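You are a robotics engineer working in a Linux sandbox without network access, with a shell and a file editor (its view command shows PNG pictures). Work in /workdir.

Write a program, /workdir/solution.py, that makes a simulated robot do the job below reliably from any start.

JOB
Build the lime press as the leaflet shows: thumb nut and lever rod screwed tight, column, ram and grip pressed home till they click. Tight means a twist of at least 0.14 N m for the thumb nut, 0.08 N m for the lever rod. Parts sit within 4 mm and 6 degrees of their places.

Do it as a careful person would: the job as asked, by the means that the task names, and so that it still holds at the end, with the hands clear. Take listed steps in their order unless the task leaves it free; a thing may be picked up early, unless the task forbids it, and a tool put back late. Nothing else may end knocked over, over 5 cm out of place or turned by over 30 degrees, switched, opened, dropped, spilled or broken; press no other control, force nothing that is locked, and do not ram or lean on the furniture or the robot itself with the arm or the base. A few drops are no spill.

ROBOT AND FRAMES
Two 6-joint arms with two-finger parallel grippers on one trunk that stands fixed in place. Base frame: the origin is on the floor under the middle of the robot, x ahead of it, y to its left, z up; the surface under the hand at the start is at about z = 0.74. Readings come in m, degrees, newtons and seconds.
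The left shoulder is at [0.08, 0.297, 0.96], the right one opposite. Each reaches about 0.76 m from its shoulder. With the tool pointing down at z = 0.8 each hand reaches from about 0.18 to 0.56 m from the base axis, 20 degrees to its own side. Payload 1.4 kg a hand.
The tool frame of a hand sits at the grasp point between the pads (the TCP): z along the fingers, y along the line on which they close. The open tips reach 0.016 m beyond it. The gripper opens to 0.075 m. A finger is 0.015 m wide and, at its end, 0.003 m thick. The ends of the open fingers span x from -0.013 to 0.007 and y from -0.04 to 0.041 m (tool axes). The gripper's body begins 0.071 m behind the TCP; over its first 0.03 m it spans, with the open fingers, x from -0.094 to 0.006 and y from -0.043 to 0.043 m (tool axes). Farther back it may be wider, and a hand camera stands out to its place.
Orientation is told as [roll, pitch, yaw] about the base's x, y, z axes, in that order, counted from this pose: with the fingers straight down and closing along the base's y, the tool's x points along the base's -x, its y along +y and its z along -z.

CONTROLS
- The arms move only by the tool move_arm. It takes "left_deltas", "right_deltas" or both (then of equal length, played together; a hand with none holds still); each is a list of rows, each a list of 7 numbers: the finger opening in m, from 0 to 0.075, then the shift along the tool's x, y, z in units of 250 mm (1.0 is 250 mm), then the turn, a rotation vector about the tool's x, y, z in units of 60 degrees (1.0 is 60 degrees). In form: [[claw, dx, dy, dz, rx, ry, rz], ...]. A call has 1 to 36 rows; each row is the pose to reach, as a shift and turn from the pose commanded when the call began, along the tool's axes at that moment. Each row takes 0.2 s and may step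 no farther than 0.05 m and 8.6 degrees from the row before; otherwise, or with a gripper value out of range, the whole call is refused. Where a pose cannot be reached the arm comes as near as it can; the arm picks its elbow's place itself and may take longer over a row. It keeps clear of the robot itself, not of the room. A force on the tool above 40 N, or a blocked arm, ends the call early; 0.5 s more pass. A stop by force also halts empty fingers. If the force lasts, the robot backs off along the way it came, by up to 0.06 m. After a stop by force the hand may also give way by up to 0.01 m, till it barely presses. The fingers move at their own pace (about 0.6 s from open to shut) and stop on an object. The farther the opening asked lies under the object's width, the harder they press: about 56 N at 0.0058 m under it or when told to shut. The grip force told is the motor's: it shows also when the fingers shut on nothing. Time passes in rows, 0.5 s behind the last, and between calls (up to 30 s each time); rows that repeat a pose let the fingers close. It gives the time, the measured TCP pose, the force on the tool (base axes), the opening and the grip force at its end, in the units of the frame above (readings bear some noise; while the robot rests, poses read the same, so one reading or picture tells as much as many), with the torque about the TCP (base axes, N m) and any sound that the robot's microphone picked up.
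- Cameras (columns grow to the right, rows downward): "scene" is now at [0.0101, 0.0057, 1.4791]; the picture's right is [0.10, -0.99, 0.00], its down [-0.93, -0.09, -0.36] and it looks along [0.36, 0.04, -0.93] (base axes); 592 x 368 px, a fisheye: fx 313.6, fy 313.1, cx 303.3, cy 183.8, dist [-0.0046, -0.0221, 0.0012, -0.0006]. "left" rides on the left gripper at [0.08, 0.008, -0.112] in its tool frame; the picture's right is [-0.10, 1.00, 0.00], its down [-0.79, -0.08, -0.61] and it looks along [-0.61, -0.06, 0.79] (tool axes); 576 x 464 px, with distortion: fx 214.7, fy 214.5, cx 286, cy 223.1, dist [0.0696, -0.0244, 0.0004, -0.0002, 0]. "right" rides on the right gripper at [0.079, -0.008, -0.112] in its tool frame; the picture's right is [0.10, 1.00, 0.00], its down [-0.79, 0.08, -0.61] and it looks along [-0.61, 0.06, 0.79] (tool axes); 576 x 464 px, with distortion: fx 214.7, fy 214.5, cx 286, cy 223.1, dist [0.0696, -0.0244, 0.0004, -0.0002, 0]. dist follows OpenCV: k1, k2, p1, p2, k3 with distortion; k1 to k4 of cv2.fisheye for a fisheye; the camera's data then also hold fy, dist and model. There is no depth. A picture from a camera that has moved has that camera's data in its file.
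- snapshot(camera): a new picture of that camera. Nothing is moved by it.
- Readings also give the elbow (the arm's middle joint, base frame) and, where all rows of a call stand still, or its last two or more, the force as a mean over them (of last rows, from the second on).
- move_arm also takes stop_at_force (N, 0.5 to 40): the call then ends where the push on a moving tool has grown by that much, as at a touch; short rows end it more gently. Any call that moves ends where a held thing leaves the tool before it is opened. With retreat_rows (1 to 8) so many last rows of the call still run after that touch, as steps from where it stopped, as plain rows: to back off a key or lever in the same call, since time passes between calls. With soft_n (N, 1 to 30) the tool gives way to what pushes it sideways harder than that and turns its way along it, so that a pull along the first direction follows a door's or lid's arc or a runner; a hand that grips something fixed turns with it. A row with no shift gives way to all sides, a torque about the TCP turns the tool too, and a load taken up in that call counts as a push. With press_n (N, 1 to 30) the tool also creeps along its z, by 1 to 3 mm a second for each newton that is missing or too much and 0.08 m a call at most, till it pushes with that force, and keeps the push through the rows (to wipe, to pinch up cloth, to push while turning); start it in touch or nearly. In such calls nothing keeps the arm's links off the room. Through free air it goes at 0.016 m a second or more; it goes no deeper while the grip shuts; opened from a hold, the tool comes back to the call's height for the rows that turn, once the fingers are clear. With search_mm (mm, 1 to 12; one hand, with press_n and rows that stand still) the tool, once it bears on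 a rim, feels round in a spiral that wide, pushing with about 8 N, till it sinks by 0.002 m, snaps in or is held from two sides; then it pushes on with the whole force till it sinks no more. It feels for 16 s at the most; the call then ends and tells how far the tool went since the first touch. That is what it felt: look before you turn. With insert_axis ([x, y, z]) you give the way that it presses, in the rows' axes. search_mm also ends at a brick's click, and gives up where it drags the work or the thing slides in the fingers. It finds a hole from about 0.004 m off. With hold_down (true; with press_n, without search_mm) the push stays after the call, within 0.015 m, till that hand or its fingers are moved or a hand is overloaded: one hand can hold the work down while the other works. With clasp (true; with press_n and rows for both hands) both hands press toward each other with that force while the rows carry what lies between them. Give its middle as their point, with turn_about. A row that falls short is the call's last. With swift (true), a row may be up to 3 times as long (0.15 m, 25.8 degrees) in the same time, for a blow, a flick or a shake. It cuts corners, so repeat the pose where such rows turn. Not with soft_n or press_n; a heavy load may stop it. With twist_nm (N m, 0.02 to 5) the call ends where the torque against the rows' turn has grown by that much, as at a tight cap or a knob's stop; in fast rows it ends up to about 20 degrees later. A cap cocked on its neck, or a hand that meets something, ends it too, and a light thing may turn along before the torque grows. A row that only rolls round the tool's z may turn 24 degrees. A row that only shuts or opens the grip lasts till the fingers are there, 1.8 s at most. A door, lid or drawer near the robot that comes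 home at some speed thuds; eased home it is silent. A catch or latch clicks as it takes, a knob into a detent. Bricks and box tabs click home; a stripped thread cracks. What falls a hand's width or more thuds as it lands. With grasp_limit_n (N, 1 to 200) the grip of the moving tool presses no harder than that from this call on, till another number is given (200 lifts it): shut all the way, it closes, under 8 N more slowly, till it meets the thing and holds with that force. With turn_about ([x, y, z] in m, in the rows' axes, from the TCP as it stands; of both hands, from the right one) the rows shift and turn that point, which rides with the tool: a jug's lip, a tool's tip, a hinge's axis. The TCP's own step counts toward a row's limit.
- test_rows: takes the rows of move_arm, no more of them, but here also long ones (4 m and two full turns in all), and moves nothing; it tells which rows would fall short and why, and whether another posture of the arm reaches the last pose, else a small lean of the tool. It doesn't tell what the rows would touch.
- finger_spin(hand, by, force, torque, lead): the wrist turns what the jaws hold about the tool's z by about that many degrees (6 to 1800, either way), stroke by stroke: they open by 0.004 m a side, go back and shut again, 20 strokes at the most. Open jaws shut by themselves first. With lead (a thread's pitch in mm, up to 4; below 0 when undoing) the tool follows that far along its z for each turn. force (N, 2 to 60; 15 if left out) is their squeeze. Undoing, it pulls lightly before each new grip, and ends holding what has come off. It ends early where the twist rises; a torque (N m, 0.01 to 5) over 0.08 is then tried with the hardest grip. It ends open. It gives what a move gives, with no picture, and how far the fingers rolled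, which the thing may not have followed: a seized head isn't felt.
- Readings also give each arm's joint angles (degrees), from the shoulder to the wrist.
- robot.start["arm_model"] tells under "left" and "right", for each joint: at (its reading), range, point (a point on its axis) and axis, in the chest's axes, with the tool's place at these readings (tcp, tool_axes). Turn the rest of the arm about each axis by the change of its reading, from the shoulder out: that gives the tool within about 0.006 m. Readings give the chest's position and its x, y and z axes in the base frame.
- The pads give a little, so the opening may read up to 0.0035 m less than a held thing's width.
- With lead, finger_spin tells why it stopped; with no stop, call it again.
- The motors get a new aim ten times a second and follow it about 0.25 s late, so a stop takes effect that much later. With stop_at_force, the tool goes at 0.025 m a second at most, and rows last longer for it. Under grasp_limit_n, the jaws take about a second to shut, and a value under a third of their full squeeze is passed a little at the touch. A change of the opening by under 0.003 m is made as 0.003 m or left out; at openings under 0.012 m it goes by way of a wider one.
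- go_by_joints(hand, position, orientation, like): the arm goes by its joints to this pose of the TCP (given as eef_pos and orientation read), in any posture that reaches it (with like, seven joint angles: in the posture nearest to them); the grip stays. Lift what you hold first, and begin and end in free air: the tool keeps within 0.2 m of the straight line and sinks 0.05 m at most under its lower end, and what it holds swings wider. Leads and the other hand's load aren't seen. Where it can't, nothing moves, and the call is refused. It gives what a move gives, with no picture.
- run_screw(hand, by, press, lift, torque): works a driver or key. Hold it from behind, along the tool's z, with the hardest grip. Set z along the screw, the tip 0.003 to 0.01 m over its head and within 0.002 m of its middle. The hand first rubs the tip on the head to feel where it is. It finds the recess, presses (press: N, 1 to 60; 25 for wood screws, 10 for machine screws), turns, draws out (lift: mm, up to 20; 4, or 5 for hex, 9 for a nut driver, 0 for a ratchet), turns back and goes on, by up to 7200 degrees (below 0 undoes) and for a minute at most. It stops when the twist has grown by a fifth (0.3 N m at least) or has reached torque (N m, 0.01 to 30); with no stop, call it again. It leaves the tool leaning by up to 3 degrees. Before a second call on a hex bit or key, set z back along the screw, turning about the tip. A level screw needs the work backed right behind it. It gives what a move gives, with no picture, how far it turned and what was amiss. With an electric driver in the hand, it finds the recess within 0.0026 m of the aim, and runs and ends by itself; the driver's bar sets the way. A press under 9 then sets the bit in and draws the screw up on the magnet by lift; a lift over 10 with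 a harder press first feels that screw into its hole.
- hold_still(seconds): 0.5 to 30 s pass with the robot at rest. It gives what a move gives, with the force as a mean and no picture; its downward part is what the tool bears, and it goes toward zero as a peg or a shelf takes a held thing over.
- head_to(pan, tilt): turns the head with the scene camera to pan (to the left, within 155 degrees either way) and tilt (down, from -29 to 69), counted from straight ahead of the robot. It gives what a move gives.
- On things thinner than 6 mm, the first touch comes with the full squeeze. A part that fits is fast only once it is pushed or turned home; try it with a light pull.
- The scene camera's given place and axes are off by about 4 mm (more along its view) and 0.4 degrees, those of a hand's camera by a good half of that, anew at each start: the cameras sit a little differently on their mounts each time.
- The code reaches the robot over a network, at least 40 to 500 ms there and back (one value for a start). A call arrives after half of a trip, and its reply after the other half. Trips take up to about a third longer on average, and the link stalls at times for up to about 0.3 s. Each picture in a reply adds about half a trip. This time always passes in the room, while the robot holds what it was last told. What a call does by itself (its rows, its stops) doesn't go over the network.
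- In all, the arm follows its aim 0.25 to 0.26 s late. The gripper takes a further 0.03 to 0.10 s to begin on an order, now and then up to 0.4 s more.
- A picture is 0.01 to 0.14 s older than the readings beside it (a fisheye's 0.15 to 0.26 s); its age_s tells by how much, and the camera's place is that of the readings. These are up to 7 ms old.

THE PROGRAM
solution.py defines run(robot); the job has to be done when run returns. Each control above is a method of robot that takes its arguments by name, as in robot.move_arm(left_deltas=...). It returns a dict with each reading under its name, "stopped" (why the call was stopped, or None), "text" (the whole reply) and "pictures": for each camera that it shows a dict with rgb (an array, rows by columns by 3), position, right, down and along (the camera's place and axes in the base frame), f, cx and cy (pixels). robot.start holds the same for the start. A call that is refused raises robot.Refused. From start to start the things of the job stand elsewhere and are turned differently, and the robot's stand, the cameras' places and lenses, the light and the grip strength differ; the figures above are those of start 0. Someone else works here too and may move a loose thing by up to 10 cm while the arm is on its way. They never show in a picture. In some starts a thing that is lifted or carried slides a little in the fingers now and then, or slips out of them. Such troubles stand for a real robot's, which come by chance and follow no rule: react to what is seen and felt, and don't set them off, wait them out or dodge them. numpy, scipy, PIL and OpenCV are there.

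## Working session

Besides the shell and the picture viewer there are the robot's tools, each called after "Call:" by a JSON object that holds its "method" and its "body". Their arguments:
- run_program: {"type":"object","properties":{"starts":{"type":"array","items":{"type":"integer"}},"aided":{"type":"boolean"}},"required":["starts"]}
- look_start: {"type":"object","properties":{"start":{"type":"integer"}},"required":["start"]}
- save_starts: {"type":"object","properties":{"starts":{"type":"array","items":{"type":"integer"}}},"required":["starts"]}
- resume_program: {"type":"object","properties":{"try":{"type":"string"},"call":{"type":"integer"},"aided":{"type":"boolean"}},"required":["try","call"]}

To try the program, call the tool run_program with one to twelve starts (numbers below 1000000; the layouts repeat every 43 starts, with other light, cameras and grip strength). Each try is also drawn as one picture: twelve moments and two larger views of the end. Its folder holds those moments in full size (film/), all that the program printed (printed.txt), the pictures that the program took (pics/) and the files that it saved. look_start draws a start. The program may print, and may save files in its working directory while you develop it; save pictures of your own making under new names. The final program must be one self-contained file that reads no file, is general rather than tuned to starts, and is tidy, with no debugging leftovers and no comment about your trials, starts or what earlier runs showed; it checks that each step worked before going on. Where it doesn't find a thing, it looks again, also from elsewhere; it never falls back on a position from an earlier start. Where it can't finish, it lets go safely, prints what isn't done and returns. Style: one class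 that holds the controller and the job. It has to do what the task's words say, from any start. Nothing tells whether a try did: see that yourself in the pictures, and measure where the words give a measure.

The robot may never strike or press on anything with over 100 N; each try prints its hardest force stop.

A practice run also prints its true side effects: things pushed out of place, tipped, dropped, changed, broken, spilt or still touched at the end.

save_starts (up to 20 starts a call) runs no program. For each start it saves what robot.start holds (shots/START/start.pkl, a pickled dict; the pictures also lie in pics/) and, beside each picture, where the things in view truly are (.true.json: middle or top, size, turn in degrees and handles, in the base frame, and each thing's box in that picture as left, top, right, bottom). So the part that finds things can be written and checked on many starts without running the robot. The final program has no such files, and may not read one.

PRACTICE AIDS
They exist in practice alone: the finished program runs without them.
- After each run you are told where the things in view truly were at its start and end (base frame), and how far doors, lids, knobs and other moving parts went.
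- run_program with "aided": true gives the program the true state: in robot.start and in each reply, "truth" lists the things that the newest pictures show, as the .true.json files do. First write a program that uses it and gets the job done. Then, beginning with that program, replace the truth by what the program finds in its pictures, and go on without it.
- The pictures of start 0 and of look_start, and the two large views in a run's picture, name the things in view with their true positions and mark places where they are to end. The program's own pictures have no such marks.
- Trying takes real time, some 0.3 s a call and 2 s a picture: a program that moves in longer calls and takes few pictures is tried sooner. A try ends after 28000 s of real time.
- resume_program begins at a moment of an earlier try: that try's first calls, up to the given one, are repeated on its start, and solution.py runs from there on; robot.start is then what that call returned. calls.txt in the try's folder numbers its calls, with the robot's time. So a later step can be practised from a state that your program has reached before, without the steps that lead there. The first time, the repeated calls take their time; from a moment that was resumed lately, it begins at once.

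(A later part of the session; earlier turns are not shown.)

```bash
cd /workdir && cat src/a_geo.py src/b_shapes.py
```

```text
"""Builds the lime press with two soft arms, guided by the head and hand cameras.

Poses are 4 x 4 matrices in metres; shapes are written in millimetres. A part's
origin is the middle of its underside, and its x points from the cup to the column.
"""
import functools
import itertools
from types import SimpleNamespace as Record

import cv2
import numpy as np
from scipy.ndimage import gaussian_filter1d, maximum_filter1d, uniform_filter1d
from scipy.spatial import cKDTree
from scipy.spatial.transform import Rotation

MM = 0.001
DEG = np.pi / 180
TABLE = 0.74
UP = np.array([0.0, 0.0, 1.0])
HANDS = ("left", "right")


# ------------------------------------------------------------------ poses

def rotation(v):
    """Matrix of a rotation vector."""
    return cv2.Rodrigues(np.array(v, float))[0]


def pose(xyz=(0, 0, 0), rot=None):
    T = np.eye(4)
    T[:3, 3] = xyz
    if rot is not None:
        T[:3, :3] = rot
    return T


def upright(x, y, z, yaw=0.0):
    return pose((x, y, z), rotation((0, 0, yaw)))


def twist(v):
    return pose(v[:3], rotation(v[3:]))


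def untwist(T):
    return np.r_[T[:3, 3], Rotation.from_matrix(T[:3, :3]).as_rotvec()]


def inv(T):
    return pose(-T[:3, :3].T @ T[:3, 3], T[:3, :3].T)


def apply(T, points):
    return np.asarray(points) @ T[:3, :3].T + T[:3, 3]


def shifted(T, step):
    return pose(T[:3, 3] + step, T[:3, :3])


def adjoint(T):
    """Carries a twist from the frame of T into the frame that T is given in."""
    R = T[:3, :3]
    return np.block([[R, np.cross(T[:3, 3], R.T).T], [np.zeros((3, 3)), R]])


def yaw_of(T):
    return np.arctan2(T[1, 0] - T[0, 1], T[0, 0] + T[1, 1])


def tilt_of(T):
    return np.arccos(np.clip(T[2, 2], -1, 1))


def level(T):
    return upright(*T[:3, 3], yaw_of(T))


def wrap(angle, period=2 * np.pi):
    return (angle + period / 2) % period - period / 2


def norm(v):
    return np.linalg.norm(v, axis=-1)


def spread(mm, deg):
    """Covariance of a twist from its standard deviations."""
    return np.diag(np.r_[np.ones(3) * mm * MM, np.ones(3) * deg * DEG] ** 2)


def tool_pose(point, azimuth, pitch):
    """The tool at a point, leaning by pitch from straight down toward azimuth."""
    return pose(point, rotation((0, 0, azimuth)) @ rotation((0, np.pi - pitch, 0)))


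# ------------------------------------------------------------------ the arm

AXES = (2, 1, 1, 1, 0, 2)
LINKS = np.array([(20, 0, 0), (0, 0, 264), (-60, 0, 245), (0, 0, 74), (0, 0, 0), (44, 0, 166.3)]) * MM
LOW = np.array([-145, -88, 2, -88, -88, -118]) * DEG
HIGH = np.array([145, 118, 175, 88, 88, 118]) * DEG
STIFFNESS = np.array([80.0, 80, 80, 10, 10, 10])
MASSES = np.array([0.0, 1.2, 1.0, 0.5, 0.4, 0.6])


def chain(q):
    """Frames of the six joints and of the tool, seen from the shoulder; q may hold many postures."""
    q = np.asarray(q)
    frames = np.zeros(q.shape[:-1] + (7, 4, 4))
    T = np.eye(4)
    for j, axis in enumerate(AXES):
        a, b = (axis + 1) % 3, (axis + 2) % 3
        turn = np.zeros(q.shape[:-1] + (4, 4)) + np.eye(4)
        turn[..., a, a] = turn[..., b, b] = np.cos(q[..., j])
        turn[..., b, a] = np.sin(q[..., j])
        turn[..., a, b] = -turn[..., b, a]
        frames[..., j, :, :] = T = T @ turn
        T = T @ pose(LINKS[j])
    frames[..., 6, :, :] = T
    return frames


def joint_axes(frames):
    return np.stack([frames[..., j, :3, axis] for j, axis in enumerate(AXES)], -2)


def jacobian(q):
    frames = chain(q)
    axes = joint_axes(frames)
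    return np.vstack([np.cross(axes, frames[6, :3, 3] - frames[:6, :3, 3]).T, axes.T])


def weight_torque(q):
    """What the arm's own weight does to each joint."""
    frames = chain(q)
    points = frames[..., :3, 3]
    middles = (points[..., :6, :] + points[..., 1:, :]) / 2
    beyond = np.triu(np.ones((6, 6))) * MASSES
    lever = beyond @ middles - beyond.sum(1)[:, None] * points[..., :6, :]
    return (np.cross(lever, -9.81 * UP) * joint_axes(frames)).sum(-1)


def posture(T):
    """Joint angles (elbow up) for tool poses seen from the shoulder; NaN where out of reach."""
    R = T[..., :3, :3]
    wrist = T[..., :3, 3] - R @ LINKS[5]
    swing = np.arctan2(wrist[..., 1], wrist[..., 0])
    c, s = np.cos(swing)[..., None], np.sin(swing)[..., None]
    out, across = c * R[..., 0, :] + s * R[..., 1, :], c * R[..., 1, :] - s * R[..., 0, :]
    lean = np.pi + np.arctan2(-out[..., 2], -R[..., 2, 2])
    x = norm(wrist[..., :2]) - LINKS[0, 0] - LINKS[3, 2] * np.sin(lean)
    z = wrist[..., 2] - LINKS[3, 2] * np.cos(lean)
    upper, fore = norm(LINKS[1]), norm(LINKS[2])
    cosine = (x * x + z * z - upper ** 2 - fore ** 2) / (2 * upper * fore)
    bend = np.arccos(np.where(np.abs(cosine) <= 1, cosine, np.nan))
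    shoulder = np.arctan2(x, z) - np.arctan2(fore * np.sin(bend), upper + fore * np.cos(bend))
    elbow = bend - np.arctan2(LINKS[2, 0], LINKS[2, 2])
    return np.stack([swing, shoulder, elbow, lean - shoulder - elbow,
                     -np.arcsin(np.clip(across[..., 2], -1, 1)), np.arctan2(across[..., 0], across[..., 1])], -1)


def leeway(q):
    """Angle left to the nearest joint end, a stretched elbow or a wrist over the shoulder."""
    room = np.minimum(q - LOW, HIGH - q).min(-1)
    wrist = norm(chain(np.nan_to_num(q))[..., 5, :2, 3])
    return np.nan_to_num(np.minimum(np.minimum(room, q[..., 2] - 24 * DEG), (wrist - 0.07) * 5), nan=-1)


# ------------------------------------------------------------------ shapes
# An edge is sampled as rows of point and direction. A solid is a box or a cone:
# (is round, x, y, half length, half width, bottom, top, narrowing per height).

def line(a, b):
    a, b = np.array(a, float), np.array(b, float)
    count = max(2, int(norm(b - a) / 2) - 1)
    steps = np.arange(1, count + 1)[:, None] / (count + 1)
    return np.hstack([a + steps * (b - a), np.tile((b - a) / norm(b - a), (count, 1))])


def circle(r, z, x=0, y=0, first=0, last=360):
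    count = max(4, int((last - first) * DEG * r / 2))
    a = (first + (last - first) * (np.arange(count) + 0.5) / count) * DEG
    return np.stack([x + r * np.cos(a), y + r * np.sin(a), z + 0 * a, -np.sin(a), np.cos(a), 0 * a], 1)


def rectangle(hx, hy, z, x=0, y=0, r=0):
    edges = [line((x + s * (hx - r), y + s * hy, z), (x - s * (hx - r), y + s * hy, z)) for s in (1, -1)]
    edges += [line((x + s * hx, y - s * (hy - r), z), (x + s * hx, y + s * (hy - r), z)) for s in (1, -1)]
    if r:
        edges += [circle(r, z, x + a * (hx - r), y + b * (hy - r), 90 * k, 90 * k + 90)
                  for k, (a, b) in enumerate(((1, 1), (-1, 1), (-1, -1), (1, -1)))]
    return np.vstack(edges)


def square(half, z, x=0, y=0):
    return rectangle(half, half, z, x, y)


def corners(half, z0, z1, x=0, top=None):
    top = top or half
    return np.vstack([line((x + a * half, b * half, z0), (x + a * top, b * top, z1))
                      for a in (-1, 1) for b in (-1, 1)])


def box(hx, hy, z0, z1, x=0, y=0, taper=0):
    return (0, x, y, hx, hy, z0, z1, taper / (z1 - z0))


def cone(r0, r1, z0, z1, x=0, y=0):
    return (1, x, y, r0, r0, z0, z1, (r0 - r1) / (z1 - z0))


def turned(*profile):
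    """Cones along a profile of (radius, height)."""
    return [cone(r0, r1, z0, z1) for (r0, z0), (r1, z1) in zip(profile, profile[1:]) if z1 > z0]


def shape(solids, edges, fillet=None):
    """A fillet is (centre line, radius) of a rounded upper edge, which shows only as an outline."""
    solids = np.array(solids, float) * [1, MM, MM, MM, MM, MM, MM, 1]
    low = np.c_[solids[:, 1:3] - solids[:, 3:5], solids[:, 5]].min(0)
    high = np.c_[solids[:, 1:3] + solids[:, 3:5], solids[:, 6]].max(0)
    return Record(solids=solids, edges=np.vstack(edges) * [MM, MM, MM, 1, 1, 1], fillet=fillet,
                  middle=(low + high) / 2, size=high - low, skin=skin(solids))


def skin(solids):
    """Points on the surface of solids."""
    points = []
    for is_round, x, y, hx, hy, z0, z1, taper in solids:
        for z in np.linspace(z0, z1, 2 + int((z1 - z0) / 0.02)):
            less = taper * (z - z0)
            count = 8 + 8 * int(max(hx, hy) / 0.016)
            a = np.arange(count) * 2 * np.pi / count
            ring = np.c_[np.cos(a), np.sin(a)]
            ring = ring if is_round else ring / np.abs(ring).max(1)[:, None]
            points.append(np.c_[ring * (hx - less, hy - less) + (x, y), np.full(count, z)])
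    return np.vstack(points)


def distance(solids, points):
    """Distance of points from the nearest solid, negative inside."""
    is_round, x, y, hx, hy, z0, z1, taper = solids.T
    dx, dy, z = np.abs(points[..., :1] - x), np.abs(points[..., 1:2] - y), points[..., 2:]
    less = taper * (np.clip(z, z0, z1) - z0)
    a = np.where(is_round, np.hypot(dx, dy), dx) - hx + less
    b = np.where(is_round, -1, dy - hy + less)
    c = np.maximum(z0 - z, z - z1)
    outside = np.sqrt(np.maximum(a, 0) ** 2 + np.maximum(b, 0) ** 2 + np.maximum(c, 0) ** 2)
    return (outside + np.minimum(np.maximum(np.maximum(a, b), c), 0)).min(-1)


def hidden(solids, points, eye, grow=-0.25 * MM):
    """Which points have a solid between them and the eye."""
    ray = eye - points + 1e-12
    result = np.zeros(len(points), bool)
    for is_round, x, y, hx, hy, z0, z1, taper in solids:
        a, b = (z0 - grow - points[:, 2]) / ray[:, 2], (z1 + grow - points[:, 2]) / ray[:, 2]
        enter, leave = np.maximum(np.minimum(a, b), 0), np.minimum(np.maximum(a, b), 1)
        px, py = points[:, 0] - x, points[:, 1] - y
        less, rate = taper * (points[:, 2] - z0) - grow, taper * ray[:, 2]
        if is_round:
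            r = hx - less
            A = ray[:, 0] ** 2 + ray[:, 1] ** 2 - rate ** 2 + 1e-15
            B = px * ray[:, 0] + py * ray[:, 1] + r * rate
            t = np.array([enter, leave, np.clip(-B / A, enter, np.maximum(enter, leave))])
            result |= (enter < leave) & (((A * t + 2 * B) * t + px ** 2 + py ** 2 - r ** 2).min(0) < 0)
            continue
        for p, d, half in ((px, ray[:, 0], hx), (-px, -ray[:, 0], hx), (py, ray[:, 1], hy), (-py, -ray[:, 1], hy)):
            t = (half - less - p) / (d + rate)
            leave = np.where(d + rate > 0, np.minimum(leave, t), leave)
            enter = np.where(d + rate < 0, np.maximum(enter, t), enter)
        result |= enter < leave
    return result


def contours(form, eye):
    """The edges of a shape and its outlines from this eye, without those that it hides itself."""
    edges = [form.edges]
    for is_round, x, y, r, _, z0, z1, taper in form.solids:
        cosine = (r - taper * (eye[2] - z0)) / (np.hypot(eye[0] - x, eye[1] - y) + 1e-9)
        if is_round and abs(cosine) < 1 and z1 - z0 > 2.5 * MM:
            for a in np.arctan2(eye[1] - y, eye[0] - x) + np.array([-1, 1]) * np.arccos(cosine):
                ends = [((x + radius * np.cos(a)) / MM, (y + radius * np.sin(a)) / MM, z / MM)
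                        for radius, z in ((r, z0), (r - taper * (z1 - z0), z1))]
                edges.append(line(*ends) * [MM, MM, MM, 1, 1, 1])
    if form.fillet:
        middle, along = form.fillet[0][:, :3] * MM, form.fillet[0][:, 3:]
        normal = np.cross(along, eye - middle)
        normal *= np.sign(normal[:, 2:]) / norm(normal)[:, None]
        outward = (normal * np.cross(along, UP)).sum(1) > 0
        edges.append(np.hstack([middle + form.fillet[1] * MM * normal, along])[outward])
    edges = np.vstack(edges)
    return edges[~hidden(form.solids, edges[:, :3], eye)]


SHAPES = {
    "base": shape(
        [box(59, 63, 0, 19), box(83, 39, 0, 19), box(77, 57, 0, 19), box(18.5, 18.5, 20, 47.2, 50, taper=2.7),
         cone(28.4, 28.4, 20, 26.2, -25)],
        [square(18.5, 20, 50), square(15.8, 47.6, 50), square(9.6, 47.3, 50), corners(18.5, 20, 47.6, 50, 15.8),
         circle(28.4, 26.2, -25), circle(25, 26.2, -25), circle(28.4, 20, -25)],
        fillet=(rectangle(80.9, 60.9, 16.5, r=22.5), 3.5)),
    "holder": shape(
        [box(105, 34, 0, 14), box(14.8, 14.8, 14, 54, -72), cone(22, 22, 14, 36, -6),
         cone(9.7, 9.7, 14, 40, 48), cone(9.7, 9.7, 14, 36, 88)],
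        [rectangle(108, 36, 14, r=8), rectangle(108, 36, 0, r=8), square(14.8, 54, -72), square(14.8, 14, -72),
         corners(14.8, 14, 54, -72), circle(22, 14, -6), circle(9.7, 40, 48), circle(9.7, 14, 48),
         circle(9.7, 36, 88), circle(9.7, 14, 88)]),
    "column": shape(
        [box(9, 9, 0, 184), box(13, 13, 72, 80), cone(4, 4, 184, 198)],
        [corners(9, 2, 72), corners(9, 80, 182), square(9, 1), square(13, 72), square(13, 80), corners(13, 72, 80),
         square(9, 183), circle(3.3, 198)]),
    "cup": shape(
        turned((24, 0), (27, 54)),
        [circle(27, 53.8), circle(24, 0.3)]),
    "ring arm": shape(
        [box(16, 16, 0, 34), box(15, 11, 0, 9, -30), cone(33, 33, 0, 9, -75)],
        [square(16, 34), square(16, 0), square(9.5, 34), corners(16, 0, 34), circle(26.6, 9, -75)]
        + [circle(33, z, -75, 0, 20, 340) for z in (0, 9)]
        + [line((-44, y, z), (-16, y, z)) for y in (-11, 11) for z in (0, 9)]),
    "funnel": shape(
        turned((6, 0), (6, 4), (25.3, 17.3), (25.3, 28.5), (29, 28.5), (29, 40)),
        [circle(29, 40), circle(29, 28.5), circle(25.3, 17.3)]),
    "strainer": shape(
        turned((29, 0), (29, 14)) + turned((16, 14), (3, 25)),
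        [circle(29, 14), circle(29, 0)]),
    "dome": shape(
        turned((23, 0), (22.3, 9), (19.5, 17), (15, 23), (9, 27), (9, 40)),
        [circle(23, 0), circle(9, 40), circle(5.5, 40), circle(9, 27.5)]),
    "sleeve": shape(
        [box(13, 13, 0, 38)],
        [square(13, 38), square(13, 0), square(10, 38), corners(13, 0, 38)]),
    "gear head": shape(
        [box(15.7, 15.7, 0, 32), box(30, 12.7, 2.3, 31, -45), cone(14, 14, 0, 32, -75),
         box(12, 12, 2.7, 10.2, -40, -26), cone(11, 11, 10.2, 30, -40, -26)],
        [square(15.7, 32), square(15.7, 0), square(9.3, 32), corners(15.7, 0, 32), circle(5, 31, -75),
         circle(11, 30, -40, -26), circle(4.5, 29, -40, -26), square(12, 2.7, -40, -26), square(12, 10.2, -40, -26)]
        + [circle(14, z, -75, 0, 65, 295) for z in (0, 32)]
        + [line((-69, y, z), (-16, y, z)) for y in (-12.7, 12.7) for z in (2.3, 31)]),
    "nut": shape(
        turned((14, 0), (14, 14), (11.5, 17.5)),
        [circle(13.7, 0), circle(13.7, 14), circle(11.5, 17.5)]),
    "ram": shape(
        turned((5, 0), (5, 72.5), (9, 72.5), (9, 84), (7, 86)),
        [circle(9, 72.5), circle(7, 86), circle(4.5, 0)]),
    "rod": shape(
        turned((4, 0), (4, 24.7), (8, 24.7), (8, 56), (4.9, 56), (4.9, 98)),
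        [circle(8, 24.7), circle(8, 56), circle(4, 98), circle(3.5, 0)]),
    "grip": shape(
        turned((10.5, 0), (12.5, 50), (9.5, 54)),
        [circle(10.5, 0), circle(9.5, 54)]),
}

# A finger in slices across the tool's z: (z, least x, thickness); its flat side lies at x = 6.
FINGER = np.array([(16, -5, 3.5), (8, -10, 5.2), (0, -17, 6.5), (-10, -26.4, 8.5), (-20, -36, 12.8),
                   (-30, -49, 16.9), (-38, -62, 21), (-45, -110, 25), (-58, -110, 25)]) * MM
HAND_BOXES = np.array([[(-96, -44, -100), (6, 44, -64)], [(-75, -31, -195), (-13, 31, -100)]]) * MM


def finger_outline(opening):
    """The fingertips as the hand's own camera sees them, in the tool frame."""
    edges = []
    for side in (-1, 1):
        y = side * opening / 2 / MM
        outer = [(6, y + side * thick, z) for z, _, thick in FINGER[:6] / MM]
        inner = [(least, y + side * max(0, -z) * 0.075, z) for z, least, _ in FINGER[:5] / MM]
        edges += [line(a, b) for path in (outer, inner) for a, b in zip(path, path[1:])]
        edges.append(line((6, y, 17.9), (6, y + 3 * side, 17.9)))
    return shape([box(31, 31, -195, -100, -44)], edges)


def finger_slices(opening):
    """Corner points of both fingers, by finger and slice."""
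    return np.array([[[(x, side * (opening / 2 + t), z) for x in (least, 6 * MM) for t in (0, thick)]
                      for z, least, thick in FINGER] for side in (-1, 1)])


@functools.lru_cache(None)
def hand_balls(opening):
    """The hand as balls (x, y, z, radius) in the tool frame."""
    balls = []
    for side, z in itertools.product((-1, 1), np.r_[15, 10, 5, 0, -6, -12, -19, -26, -33, -40, -51] * MM):
        least, thick = (np.interp(-z, -FINGER[:, 0], FINGER[:, k]) for k in (1, 2))
        r = min(thick / 2, 7 * MM)
        for x in np.linspace(least + r, 6 * MM - r, 2 + int(-least / (r + 8 * MM))):
            balls += [(x, side * (opening / 2 + y), z, r) for y in {r, thick - r}]
    for x, y in itertools.product(np.linspace(-79, -9, 5), np.linspace(-27, 27, 4)):
        balls.append((x * MM, y * MM, -0.076, 0.019))
    balls += [(-0.044, 0, z, 0.034) for z in (-0.11, -0.14, -0.17)]
    balls += [(x, 0, -0.12, 0.008) for x in np.arange(0, 0.07, 0.012)] + [(0.088, 0, -0.12, 0.022)]
    return np.array(balls)
```

```bash
cd /workdir && cat src/c_vision.py
```

```text
# ------------------------------------------------------------------ pictures

def project(view, points):
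    """Pixels of points given in the camera's frame."""
    depth = np.maximum(points[..., 2], 1e-3)
    x, y, d = points[..., 0] / depth, points[..., 1] / depth, view.dist
    r2 = x * x + y * y + 1e-18
    if view.fisheye:
        t = np.arctan(np.sqrt(r2))
        scale = t * np.polyval([*d[::-1], 1], t * t) / np.sqrt(r2)
        u, v = x * scale, y * scale
    else:
        r2 = np.minimum(r2, 3.2)
        scale = 1 + r2 * (d[0] + r2 * (d[1] + r2 * d[4]))
        u = x * scale + 2 * d[2] * x * y + d[3] * (r2 + 2 * x * x)
        v = y * scale + d[2] * (r2 + 2 * y * y) + 2 * d[3] * x * y
    return np.stack([u, v], -1) * view.focal + view.centre


def make_view(picture):
    rgb = np.ascontiguousarray(picture["rgb"][..., :3])
    red, green, blue = cv2.split(cv2.GaussianBlur(rgb.astype(np.float32), (0, 0), 0.5))
    axes = Rotation.from_matrix(np.array([picture["right"], picture["down"], picture["along"]]).T)
    return Record(rgb=rgb, tones=np.dstack([(red + green + blue) / 3, 1.5 * (green - red), red - blue]),
                  focal=np.array([picture["f"], picture["fy"]]), centre=np.array([picture["cx"], picture["cy"]]),
                  dist=picture["dist"], fisheye=picture["model"] == "fisheye",
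                  pose=pose(picture["position"], axes.as_matrix()),
                  free=cv2.copyMakeBorder(np.ones((rgb.shape[0] - 8, rgb.shape[1] - 8), np.uint8), 4, 4, 4, 4, 0))


def block_out(view, points, grow=2):
    """Marks what a convex body, given by its corners in the world, covers in the picture."""
    points = apply(inv(view.pose), points)
    steps = np.linspace(0, 1, 4)[:, None, None, None]
    points = (points[:, None] * steps + points[None] * (1 - steps)).reshape(-1, 3)
    points = points[points[:, 2] > 0.3 * norm(points)]
    if len(points) > 2:
        hull = cv2.convexHull(project(view, points).round().astype(np.int32))
        cv2.fillConvexPoly(view.free, hull, 0)
        cv2.polylines(view.free, [hull], True, 0, 2 * grow)


def block_out_hand(view, tool, opening):
    for finger in finger_slices(opening):
        for k in range(len(finger) - 1):
            block_out(view, apply(tool, finger[k:k + 2].reshape(-1, 3)))
    for ends in HAND_BOXES:
        block_out(view, apply(tool, list(itertools.product(*ends.T))))


def is_free(view, points):
    """Whether points in the camera's frame show in the picture, with no hand before them."""
    u, v = project(view, points).round().astype(int).T
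    rows, columns = view.free.shape
    return (points[:, 2] > 0.02) & (view.free[np.clip(v, 0, rows - 1), np.clip(u, 0, columns - 1)] > 0)


def visible_edges(view, bodies, others=()):
    """World rows of point and direction on the edges of (shape, pose) bodies that the view should show."""
    eye, found = view.pose[:3, 3], []
    for form, T in bodies:
        edges = contours(form, apply(inv(T), eye))
        edges = np.hstack([apply(T, edges[:, :3]), edges[:, 3:] @ T[:3, :3].T])
        edges = edges[is_free(view, apply(inv(view.pose), edges[:, :3]))]
        for other, place in (*bodies, *others):
            if other is not form:
                back = inv(place)
                edges = edges[~hidden(other.solids, apply(back, edges[:, :3]), apply(back, eye))]
        found.append(edges)
    return np.vstack(found)


def edge_profiles(view, edges, frame, reach):
    """For each edge point: the contrast at offsets across it, and its pixels of travel per twist of frame."""
    to_camera = inv(view.pose)
    points = apply(to_camera, edges[:, :3])
    pixels = project(view, points)
    slope = np.stack([project(view, points + 1e-5 * axis) - pixels for axis in to_camera[:3, :3].T], -1) / 1e-5
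    along = (slope @ edges[:, 3:, None])[..., 0]
    along /= norm(along)[:, None] + 1e-9
    across = along[:, ::-1] * [1, -1]
    pull = (across[:, None] @ slope)[:, 0]
    travel = np.hstack([pull @ frame[:3, :3], np.cross(edges[:, :3] - frame[:3, 3], pull) @ frame[:3, :3]])
    offsets = np.arange(-2 * reach - 1, 2 * reach + 2) / 2
    tones = 0
    for step in (-1, 0, 1):
        at = (pixels[:, None] + across[:, None] * offsets[:, None] + along[:, None] * step).astype(np.float32)
        tones = tones + cv2.remap(view.tones, at, None, cv2.INTER_CUBIC, borderMode=cv2.BORDER_REPLICATE) / 3
    light = uniform_filter1d(tones[..., 0], 9, axis=1)[:, 1:-1] + 20
    return offsets[1:-1], norm(tones[:, 2:] - tones[:, :-2]) / light, travel


def search_twist(offsets, contrast, travel, cov):
    """The twist that lays most edge points on contrast, found by narrowing down random trials."""
    random = np.random.default_rng(0)
    strength, rows = contrast / (contrast + 0.05), np.arange(len(travel))
    mean, root, rarity = np.zeros(6), np.linalg.cholesky(cov), np.linalg.inv(cov)
    for blur in offsets[-1] * np.array([0.3, 0.2, 0.14, 0.1, 0.07, 0.05, 0.03]) + 0.4:
        smooth = gaussian_filter1d(maximum_filter1d(strength, int(blur) + 1, axis=1), blur, axis=1)
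        trials = mean + random.standard_normal((1500, 6)) @ root.T
        at = np.clip((2 * (trials @ travel.T - offsets[0]) + 0.5).astype(int), 0, len(offsets) - 1)
        score = smooth[rows, at].mean(1) - 0.002 * (trials @ rarity * trials).sum(1)
        best = trials[np.argsort(-score)[:70]]
        mean, root = best.mean(0), np.linalg.cholesky(1.5 * np.cov(best.T) + 1e-6 * cov)
    return mean


def fit(view, bodies, frame, cov, others=()):
    """Lays the edges of (shape, pose) bodies on the picture's, moving them together by a twist of frame.

    cov is what is believed of that twist beforehand. The result holds the twist, the information that
    the picture gives about it, the share of the edges that was found, and how many were looked for.
    """
    step, rarity = np.zeros(6), np.linalg.inv(cov)
    result = Record(step=step, info=np.zeros((6, 6)), share=0.0, count=0)
    reach, searches = 24, 0
    for window in (0, 0, 3, 2, 2):
        moved = frame @ twist(step)
        edges = visible_edges(view, [(form, moved @ inv(frame) @ T) for form, T in bodies], others)
        if len(edges) < 12:
            return result
        edges = edges[::1 + len(edges) // 500]
        offsets, contrast, travel = edge_profiles(view, edges, moved, window or reach)
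        if not window:
            left = cov * (0.1 if searches else 1)
            doubt = np.sqrt(np.percentile((travel @ left * travel).sum(1), 90))
            if doubt > 0.8:
                keep = np.abs(offsets) <= 3 * doubt + 2
                step = step + search_twist(offsets[keep], contrast[:, keep], travel, left)
            reach, searches = int(min(24, doubt + 4)), searches + 1
            continue
        before, here, after = contrast[:, :-2], contrast[:, 1:-1], contrast[:, 2:]
        peaks = here * (here >= before) * (here > after) * np.exp(-(offsets[1:-1] / window) ** 2)
        k, rows = peaks.argmax(1), np.arange(len(edges))
        a, b, c = before[rows, k], here[rows, k], after[rows, k]
        gap = offsets[1:-1][k] + 0.5 * np.clip(0.5 * (a - c) / (a - 2 * b + c - 1e-9), -0.5, 0.5)
        trust = (peaks[rows, k] > 0) * (b > 0.015) * b / (b + 0.04)
        change = np.zeros(6)
        for _ in range(6):
            weight = trust / (1 + ((gap - travel @ change) / (0.25 * window)) ** 2)
            scaled = travel.T * weight / 0.4 ** 2 / max(3, len(edges) / 40)
            info = scaled @ travel
            change = np.linalg.solve(info + rarity, scaled @ gap - rarity @ step)
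        step = step + change
    return Record(step=step, info=info, share=weight.mean(), count=len(edges))


# ------------------------------------------------------------------ the table from above

CELL = 0.002
AREA = np.array([(0.1, -0.62), (0.95, 0.72)])


def from_above(view, height):
    """The picture laid on a level plane over the table (rows along x, columns along y), and what of it shows."""
    x, y = np.meshgrid(*(np.arange(a, b, CELL) for a, b in AREA.T), indexing="ij")
    at = project(view, apply(inv(view.pose), np.dstack([x, y, np.full_like(x, TABLE + height)]))).astype(np.float32)
    return (cv2.remap(view.rgb, at, None, cv2.INTER_LINEAR).astype(np.float32),
            cv2.remap(view.free, at, None, cv2.INTER_NEAREST) > 0)


def is_green(rgb):
    return rgb[..., 1] > 1.17 * np.maximum(rgb[..., 0], rgb[..., 2]) + 2


def blobs(mask):
    """The table positions of the cells of each connected patch."""
    count, labels = cv2.connectedComponents(mask.astype(np.uint8))
    return [np.argwhere(labels == k) * CELL + AREA[0] for k in range(1, count)]


def find_base(view):
    """The base is the one large green plate; gives its pose, or None."""
    rgb, shown = from_above(view, 0.018)
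    green = cv2.morphologyEx((is_green(rgb) & shown).astype(np.uint8), cv2.MORPH_CLOSE, np.ones((7, 7)))
    best = Record(share=0.3, pose=None)
    for cells in blobs(cv2.morphologyEx(green, cv2.MORPH_OPEN, np.ones((25, 25)))):
        if not 0.015 < len(cells) * CELL ** 2 < 0.028:
            continue
        long_side = np.linalg.eigh(np.cov(cells.T))[1][:, 1]
        for sense in (1, -1):
            T = upright(*cells.mean(0), TABLE, np.arctan2(sense * long_side[1], sense * long_side[0]))
            seen = fit(view, [(SHAPES["base"], T)], T, spread(np.array([5, 5, 0.01]), np.array([0.01, 0.01, 4])))
            if seen.share > best.share:
                best = Record(share=seen.share, pose=level(T @ twist(seen.step)))
    return best.pose
```

```bash
cd /workdir && cat src/d_job.py
```

```text
# ------------------------------------------------------------------ the job

def part(seat, clear, entry, symmetry, grasps, squeeze=40):
    """seat: the place on the base. clear, entry: how far above it the part is free, and meets its mate.
    symmetry: the ways in which it fits (0: round). grasps: (x, z, width, depth on the pads). All in mm."""
    return Record(seat=pose(np.array(seat) * MM), clear=clear * MM, entry=entry * MM, symmetry=symmetry,
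                  grasps=np.array(grasps) * MM, squeeze=squeeze)


PARTS = {
    "column": part((50, 0, 20), 28, 28, 4, [(0, 150, 18, 2), (0, 135, 18, 2), (0, 120, 18, 2)]),
    "cup": part((-25, 0, 20), 7, 7, 0, [(0, 42, 53, 4)], 15),
    "ring arm": part((50, 0, 100), 118, 104, 1, [(0, 24, 32, 5), (-32, 6, 22, 12)]),
    "funnel": part((-25, 0, 80.5), 29, 12, 0, [(0, 35, 58, 11)], 20),
    "strainer": part((-25, 0, 120.5), 3, 3, 0, [(0, 9.5, 58, 11)], 20),
    "dome": part((-25, 0, 123), 23, 12, 0, [(0, 34, 18, 10)]),
    "sleeve": part((50, 0, 134), 84, 70, 4, [(0, 26, 26, 4)]),
    "gear head": part((50, 0, 172), 46, 32, 1, [(0, 22, 31.4, 4), (-70, 22, 28, 4)]),
    "nut": part((50, 0, 204), 14, 14, 0, [(0, 10, 28, 10)]),
    "ram": part((-25, 0, 150), 54, 54, 0, [(0, 79, 18, 7)]),
    "rod": part((10, -26, 177.3), 25, 25, 0, [(0, 44, 16, 4)]),
    "grip": part((10, -26, 233.3), 42, 42, 0, [(0, 30, 23.5, 9)]),
}
LIFT = 0.055
IN_HOLDER = {"column": (-72, 0, 14), "funnel": (-6, 0, 24), "ram": (48, 0, 14), "rod": (88, 0, 14)}
TRUNK = shape([box(115, 410, 760, 895, 40), cone(55, 55, 890, 1560, -30)], [circle(1, 0)])
OPEN = 0.075
FRICTION = np.array([0.3, 0.85, 0.85, 0.6, 0.45, 0.45]) * DEG
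PLAY = np.array([0.14, 0, 0, 0, 0.05, 0.03]) * DEG
# An arm's calibration: twist of the shoulder, joint offsets, flex per torque of three joints, twist of the tool.
USUAL = np.r_[np.zeros(4), -0.8 * DEG, np.zeros(7), np.array([0.05, 0.04, 0.15]) * DEG, np.zeros(6)]
DOUBT = np.r_[np.array([11, 7, 5]) * MM, np.array([0.3, 0.5, 0.6, 0.6, 0.6, 0.9, 2.8, 2.5, 2.5]) * DEG,
              np.array([0.015, 0.02, 0.12]) * DEG, np.full(3, 1.2 * MM), np.full(3, 0.3 * DEG)]
JITTER = spread(0.5, 0.13)


class Trouble(Exception):
    """A step did not work out."""


class PressBuilder:
    def __init__(self, robot):
        self.robot = robot
        self.reply = robot.start
        self.random = np.random.default_rng(0)
        self.arms = {side: self.make_arm(side) for side in HANDS}
        self.things = {}
        self.built = []
        self.clutter = []

    # -------------------------------------------------------------- knowing where the arms are

    def make_arm(self, side):
        start = self.robot.start
        joints = np.array(start["arm_model"][side]["point"]) + start["chest position"]
        arm = Record(side=side, shoulder=pose((*joints[0, :2], joints[1, 2])), calibration=USUAL.copy(),
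                     cov=np.diag(DOUBT ** 2), sightings=[], friction=FRICTION.copy(), bias=np.zeros(6),
                     heading=np.zeros(6), opening=OPEN, held=None, fingers=np.eye(4))
        arm.q = arm.aim = self.read_joints(arm)
        arm.mount = inv(self.read_tool(side)) @ make_view(start["pictures"][side]).pose
        return arm

    def read_tool(self, side):
        turn = Rotation.from_euler("xyz", self.reply[side + "_orientation"], degrees=True)
        return pose(self.reply[side + "_eef_pos"], turn.as_matrix() @ np.diag([-1.0, 1.0, -1.0]))

    def read_joints(self, arm):
        return posture(inv(arm.shoulder) @ self.read_tool(arm.side))

    def width(self, arm):
        return self.reply[arm.side + "_gripper_width"]

    def tool(self, arm, q=None, calibration=None):
        """Where the tool truly is at these joint angles."""
        q = arm.q if q is None else q
        c = arm.calibration if calibration is None else calibration
        bent = q + c[6:12] + weight_torque(q) * np.r_[0, c[12:15], 0, 0]
        return arm.shoulder @ twist(c[:6]) @ chain(bent)[..., 6, :, :] @ twist(c[15:])

    def solve(self, arm, tools):
        """The joint angles at which the tool truly has these poses."""
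        c = arm.calibration
        q = posture(inv(arm.shoulder @ twist(c[:6])) @ tools @ inv(twist(c[15:]))) - c[6:12]
        return q - weight_torque(q) * np.r_[0, c[12:15], 0, 0]

    def camera(self, arm):
        """The hand camera's true pose in the tool frame."""
        return inv(arm.fingers) @ arm.mount

    def sensitivity(self, arm, q, frame):
        """Twists of the tool, in frame, for each number of the calibration."""
        back = np.linalg.inv(self.tool(arm, q)) @ frame
        change = np.array([inv(frame) @ self.tool(arm, q, arm.calibration + 1e-6 * unit) @ back
                           for unit in np.eye(len(USUAL))])
        return np.moveaxis(change[..., [0, 1, 2, 2, 0, 1], [3, 3, 3, 1, 2, 0]], 0, -1) / 1e-6

    def doubt(self, arm, frame):
        """Covariance of the tool's pose as a twist of frame."""
        slope = self.sensitivity(arm, arm.q, frame)
        carry = adjoint(inv(frame) @ self.tool(arm))
        return slope @ arm.cov @ slope.T + carry @ JITTER @ carry.T

    def recalibrate(self, arm):
        """Fits the arm's calibration to all the tool poses that its camera has measured."""
        for _ in range(4):
            info, pull = np.diag(DOUBT ** -2), (USUAL - arm.calibration) / DOUBT ** 2
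            for q, tool, weight in arm.sightings:
                error = -untwist(inv(tool) @ self.tool(arm, q))
                slope = self.sensitivity(arm, q, tool)
                weight = weight / (1 + error @ weight @ error / 30) if len(arm.sightings) > 4 else weight
                info, pull = info + slope.T @ weight @ slope, pull + slope.T @ weight @ error
            arm.cov = np.linalg.inv(info)
            arm.calibration = arm.calibration + arm.cov @ pull

    # -------------------------------------------------------------- moving

    def other(self, arm):
        return self.arms["right" if arm.side == "left" else "left"]

    def take_reply(self, reply):
        self.reply = reply
        for arm in self.arms.values():
            read = self.read_joints(arm)
            arm.q = np.clip(arm.q, read - PLAY, read + PLAY)

    def anchor(self, arm):
        """Commands the pose that the arm has, so that the rows start from a known one."""
        side = arm.side
        aim = self.read_joints(arm)
        self.take_reply(self.robot.go_by_joints(hand=side, position=self.reply[side + "_eef_pos"],
                                                orientation=self.reply[side + "_orientation"],
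                                                like=self.reply[side + "_joint angles"]))
        arm.aim, arm.heading = aim, np.zeros(6)

    def send(self, arm, aims, **options):
        """Commands these joint angles in turn; gives all that the robot told."""
        steps, last = [], arm.aim
        for aim in aims:
            change = untwist(inv(chain(last)[6]) @ chain(aim)[6])
            count = 1 + int(max(norm(change[:3]) / 0.04, norm(change[3:]) / (7 * DEG)))
            steps += list(np.linspace(last, aim, count + 1)[1:])
            last = aim
        told = ""
        for first in range(0, len(steps), 36):
            batch = np.array(steps[first:first + 36])
            rows = [[float(arm.opening), *(untwist(T) / np.repeat([0.25, 60 * DEG], 3)).tolist()]
                    for T in inv(chain(arm.aim)[6]) @ chain(batch)[:, 6]]
            self.take_reply(self.robot.move_arm(**{arm.side + "_deltas": rows}, **options))
            arm.aim = batch[-1]
            told += self.reply["text"]
            if self.reply["stopped"] or "out of reach" in self.reply["text"]:
                why = self.reply["stopped"] or "a pose was out of reach"
                self.anchor(arm)
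                raise Trouble(f"the {arm.side} arm fell short: {why}")
        return told

    def drive(self, arm, path, force=None, learn=False):
        """Follows a path of joint angles, leading each joint by its friction; force is a wrench to add."""
        aims, last = [], arm.q
        for q in path:
            moving = np.abs(q - last) > 0.04 * DEG
            arm.heading = np.where(moving, np.sign(q - last), arm.heading)
            last = np.where(moving, q, last)
            aims.append(q + arm.bias + arm.heading * (arm.friction + PLAY))
            if force is not None:
                aims[-1] = aims[-1] + jacobian(q).T @ force / STIFFNESS
        before = arm.q
        if len(path) > 3:
            arm.q = path[-1] - 3 * PLAY * arm.heading
        told = self.send(arm, aims + aims[-1:])
        if learn:
            moved = np.abs(arm.q - (path[-4] if len(path) > 3 else before)) > 0.3 * DEG
            short = np.clip(path[-1] - arm.q, -DEG, DEG) * moved
            arm.bias += 0.4 * short
            arm.friction = np.clip(arm.friction + 0.15 * short * arm.heading, 0.3 * FRICTION, 2.5 * FRICTION)
        return told

    def straight(self, arm, start, goal, step=0.01):
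        """Joint angles along a straight move of the tool."""
        shift, turn = goal[:3, 3] - start[:3, 3], untwist(inv(start) @ goal)[3:]
        count = 1 + int(max(norm(shift) / step, norm(turn) / (step * 5)))
        path = self.solve(arm, np.array([shifted(start, shift * k) @ twist(np.r_[0, 0, 0, turn * k])
                                         for k in np.arange(1, count + 1) / count]))
        if leeway(path).min() < -1 * DEG:
            raise Trouble(f"the {arm.side} arm cannot reach that far")
        return path

    def slide(self, arm, goal, step=0.01, **options):
        return self.drive(arm, self.straight(arm, self.tool(arm), goal, step), **options)

    def settle(self, arm, goal, point=None, within=0.5 * MM):
        """Trims the tool's pose till a point that rides with it is on the arc that the shoulder dips along."""
        point = goal[:3, 3] if point is None else point
        rider = inv(goal) @ pose(point)
        for _ in range(9):
            error = -untwist(pose(-point) @ self.tool(arm) @ rider)
            slope = adjoint(pose(self.tool(arm)[:3, 3] - point)) @ jacobian(arm.q)
            weights = np.diag(1 / np.array([within, within, 1.6 * MM, 0.7 * DEG, 0.7 * DEG, 0.8 * DEG]))
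            weights[:2, 2] = -slope[:2, 1] / slope[2, 1] / within
            error, slope = weights @ error, weights @ slope
            if max(norm(error[:2]), np.abs(error[2:]).max()) < 1:
                break
            reluctance = np.diag([12.0, 6, 12, 1, 1, 2]) / DEG ** 2
            change = np.linalg.solve(slope.T @ slope + reluctance, slope.T @ error)
            wanted = np.abs(change) > np.array([0.12, 0.12, 0.12, 0.03, 0.03, 0.15]) * DEG
            change[wanted] = np.linalg.solve((slope.T @ slope + reluctance)[np.ix_(wanted, wanted)],
                                             (slope.T @ error)[wanted])
            heading = np.where(wanted, np.sign(change), arm.heading)
            aim = arm.aim + wanted * change + (heading - arm.heading) * (0.7 * arm.friction + PLAY)
            arm.heading = heading
            self.send(arm, [aim])
        arm.bias = arm.aim - arm.q - arm.heading * (arm.friction + PLAY)

    def dipped(self, q, depth):
        """The posture in which the shoulder alone has lowered the tool by depth."""
        return q - np.eye(6)[1] * depth / jacobian(q)[2, 1]

    def set_fingers(self, arm, opening, **options):
        arm.opening = opening
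        return self.send(arm, [arm.aim] * 2, **options)

    # -------------------------------------------------------------- keeping clear

    def bodies(self, names=None):
        return [(SHAPES[name], T) for name, T in self.things.items() if names is None or name in names]

    def balls(self, arm, q, opening, load=None):
        """Centres (by posture) and radii of balls that cover the arm, its hand and a (shape, pose) load."""
        hand = hand_balls(round(opening, 3))
        if load:
            hand = np.vstack([hand, np.c_[apply(load[1], load[0].skin), np.zeros(len(load[0].skin))]])
        tools = self.tool(arm, q)
        joints = (arm.shoulder @ chain(q))[:, :, :3, 3]
        links = [joints[:, j] + k * (joints[:, j + 1] - joints[:, j])
                 for j, count in ((1, 4), (2, 5), (3, 2)) for k in np.arange(1, count + 1) / count]
        centres = hand[:, :3] @ tools[:, :3, :3].transpose(0, 2, 1) + tools[:, None, :3, 3]
        return np.concatenate([centres, np.stack(links, 1)], 1), np.r_[hand[:, 3], np.full(len(links), 0.045)]

    def load(self, arm):
        return arm.held and (SHAPES[arm.held.name], arm.held.pose)

    def clearance(self, arm, q, opening=None, load=None, without=(), table=True, alone=False):
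        """Least distance, up to 5 cm, from everything else in each of these postures."""
        centres, radii = self.balls(arm, q, self.width(arm) if opening is None else opening, load)
        gaps = np.full(centres.shape[:2], 0.05)
        if table:
            gaps = np.minimum(gaps, centres[..., 2] - TABLE - radii)
        radii = np.broadcast_to(radii, gaps.shape)
        for form, T in [*self.bodies(set(self.things) - set(without)), *self.clutter, (TRUNK, np.eye(4))]:
            local = apply(inv(T), centres)
            near = norm(np.maximum(np.abs(local - form.middle) - form.size / 2, 0)) - radii < 0.05
            if near.any():
                gaps[near] = np.minimum(gaps[near], distance(form.solids, local[near]) - radii[near])
        if not alone:
            partner = self.other(arm)
            others, sizes = self.balls(partner, partner.q[None], self.width(partner), self.load(partner))
            for big in (sizes > 0.03, sizes <= 0.03):
                apart = cKDTree(others[0][big]).query(centres, distance_upper_bound=0.16)[0]
                gaps = np.minimum(gaps, apart - sizes[big].max() - radii - 0.01)
        return gaps.min(1)

    def joint_line(self, start, goal):
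        """Postures from start to goal, close enough for one row each, slower at both ends."""
        tools = chain(np.linspace(start, goal, 9))[:, 6]
        length = max(norm(np.diff(tools[:, :3, 3], axis=0)).sum() / 0.028, np.abs(goal - start).max() / (5 * DEG))
        return np.linspace(start, goal, 2 + int(length))[1:]

    def route(self, arm, goal):
        """A clear path of joint angles to the goal: the direct one, or the shortest detour found."""
        start, load = arm.q, self.load(arm)
        margin = min(0.022, 0.75 * self.clearance(arm, np.array([start, goal]), load=load).min() - 0.001)

        def through(*stops):
            path = np.vstack([self.joint_line(a, b) for a, b in zip((start, *stops), (*stops, goal))])
            clear = leeway(path).min() > min(0, leeway(start)) - DEG and all(
                self.clearance(arm, path[k::4], load=load).min() > margin for k in range(min(4, len(path))))
            return path if clear else None

        path = through()
        for scatter in (0.03, 0.05, 0.08, 0.12, 0.16, 0.2, 0.25):
            if path is not None:
                break
            share = np.tile([[0.0], [1.0]], (100, 1)) + self.random.normal(0, 0.3, (200, 1))
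            tools = self.tool(arm, start + np.clip(share, 0, 1) * (goal - start))
            tools[:, :3, 3] += scatter * (self.random.normal(0, 0.7, (200, 3)) + (-0.2, 0, 0.7))
            tools = np.array([T @ twist(np.r_[0, 0, 0, self.random.normal(0, 2 * scatter, 3)]) for T in tools])
            stops = self.solve(arm, tools)
            good = leeway(stops) > 0
            good[good] = self.clearance(arm, stops[good], load=load) > margin + 0.005
            detours = [(stop,) for stop in stops[good]]
            detours += list(zip(stops[0::2][good[0::2]], stops[1::2][good[1::2]]))
            detours.sort(key=lambda way: norm(np.diff([start, *way, goal], axis=0) * [2, 2, 2, 1, 1, 0.5]).sum())
            path = next((found for way in detours[:60] if (found := through(*way)) is not None), None)
        if path is None:
            raise Trouble(f"no clear way for the {arm.side} arm")
        return path

    def travel(self, arm, goal):
        """Goes round all obstacles to a tool pose."""
        q = self.solve(arm, goal)
        if leeway(q) < -DEG:
            raise Trouble(f"the {arm.side} arm cannot reach that far")
        path = self.route(arm, q)
        last = path[-2] if len(path) > 1 else arm.q
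        self.drive(arm, np.vstack([path[:-1], last + (q - last) * np.array([[0.55], [0.85], [1]])]), learn=True)

    def park(self, arm):
        """Draws the arm back to its own side, out of the way and of the head camera's view."""
        side = 1 if arm.side == "left" else -1
        goal = tool_pose((0.2, side * 0.56, 1.04), side * 55 * DEG, 35 * DEG)
        if norm(self.tool(arm)[:3, 3] - goal[:3, 3]) > 0.03:
            self.travel(arm, goal)

    # -------------------------------------------------------------- looking

    def look(self, arm):
        """A picture from a hand's camera, with the camera's true pose and the hands blocked out."""
        view = make_view(self.robot.snapshot(camera=arm.side)["pictures"][arm.side])
        read = posture(inv(arm.shoulder) @ view.pose @ inv(arm.mount))
        arm.q = np.clip(arm.q, read - PLAY, read + PLAY)
        view.pose = self.tool(arm) @ self.camera(arm)
        for each in self.arms.values():
            block_out_hand(view, self.tool(each), self.width(each))
        return view

    def find_fingers(self, arm, picture):
        """Measures how the fingers sit before the hand's camera."""
        view = make_view(picture)
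        view.pose = arm.mount
        seen = fit(view, [(finger_outline(self.width(arm)), np.eye(4))], np.eye(4),
                   spread(np.array([2, 2, 3.2]), 0.2))
        if seen.share > 0.5:
            arm.fingers = twist(seen.step)
        return seen.share > 0.5

    def sight_press(self, arm, view):
        """Fits the press as far as it is built; corrects the view's pose by it and gives the remaining doubt."""
        frame = self.things["base"]
        cov = self.doubt(arm, frame)
        press = ["base"] + self.built
        others = self.bodies(set(self.things) - set(press))
        others += [(SHAPES[each.held.name], self.tool(each) @ each.held.pose)
                   for each in self.arms.values() if each.held]
        seen = fit(view, self.bodies(press), frame, cov, others)
        seen.cov = np.linalg.inv(seen.info + np.linalg.inv(cov))
        seen.pure = seen.step + np.linalg.solve(seen.info + 0.02 * np.linalg.inv(cov), np.linalg.solve(cov, seen.step))
        view.pose = frame @ inv(twist(seen.step)) @ inv(frame) @ view.pose
        return seen

    def viewpoints(self, arm, point, distances, pitches, rolls=(0,)):
        """Reachable postures in which the hand's camera has a free view of a point."""
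        tools = []
        for azimuth, pitch, roll, far in itertools.product(range(-120, 121, 15), pitches, rolls, distances):
            turn = tool_pose((0, 0, 0), azimuth * DEG, pitch * DEG) @ upright(0, 0, 0, roll * DEG)
            tools.append(shifted(turn, point - apply(turn, arm.mount[:3, 3] + far * np.array([-0.26, 0, 0.966]))))
        q = self.solve(arm, np.array(tools))
        q = q[leeway(q) > 6 * DEG]
        return q[self.clearance(arm, q, OPEN) > 0.035] if len(q) else q

    def calibrate(self, arm):
        """Looks at the base from where the arm's errors are least known, till they are known well."""
        base = self.things["base"]
        choices = self.viewpoints(arm, apply(base, (0, 0, 0.02)), (0.24, 0.33), (0, 15, 30, 45), (-60, 0, 60))
        for _ in range(12):
            slopes = self.sensitivity(arm, choices, base) / np.sqrt(np.diag(JITTER))[:, None]
            unknown = np.einsum("nij,jk,nik->n", slopes, arm.cov, slopes)
            if len(arm.sightings) >= 7:
                return
            best = np.argmax(unknown) if arm.sightings else np.argmin(norm(choices - choices.mean(0)))
            q, choices = choices[best], np.delete(choices, best, 0)
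            try:
                self.travel(arm, self.tool(arm, q))
            except Trouble:
                continue
            view = self.look(arm)
            seen = self.sight_press(arm, view)
            if seen.share > 0.35 and seen.count > 150:
                tool = base @ inv(twist(seen.pure)) @ inv(base) @ self.tool(arm)
                carry = adjoint(inv(tool) @ base)
                noise = carry @ np.linalg.inv(seen.info) @ carry.T + JITTER
                arm.sightings.append((arm.q, tool, np.linalg.inv(noise)))
                self.recalibrate(arm)
        raise Trouble(f"the {arm.side} hand's camera does not find the base")
```

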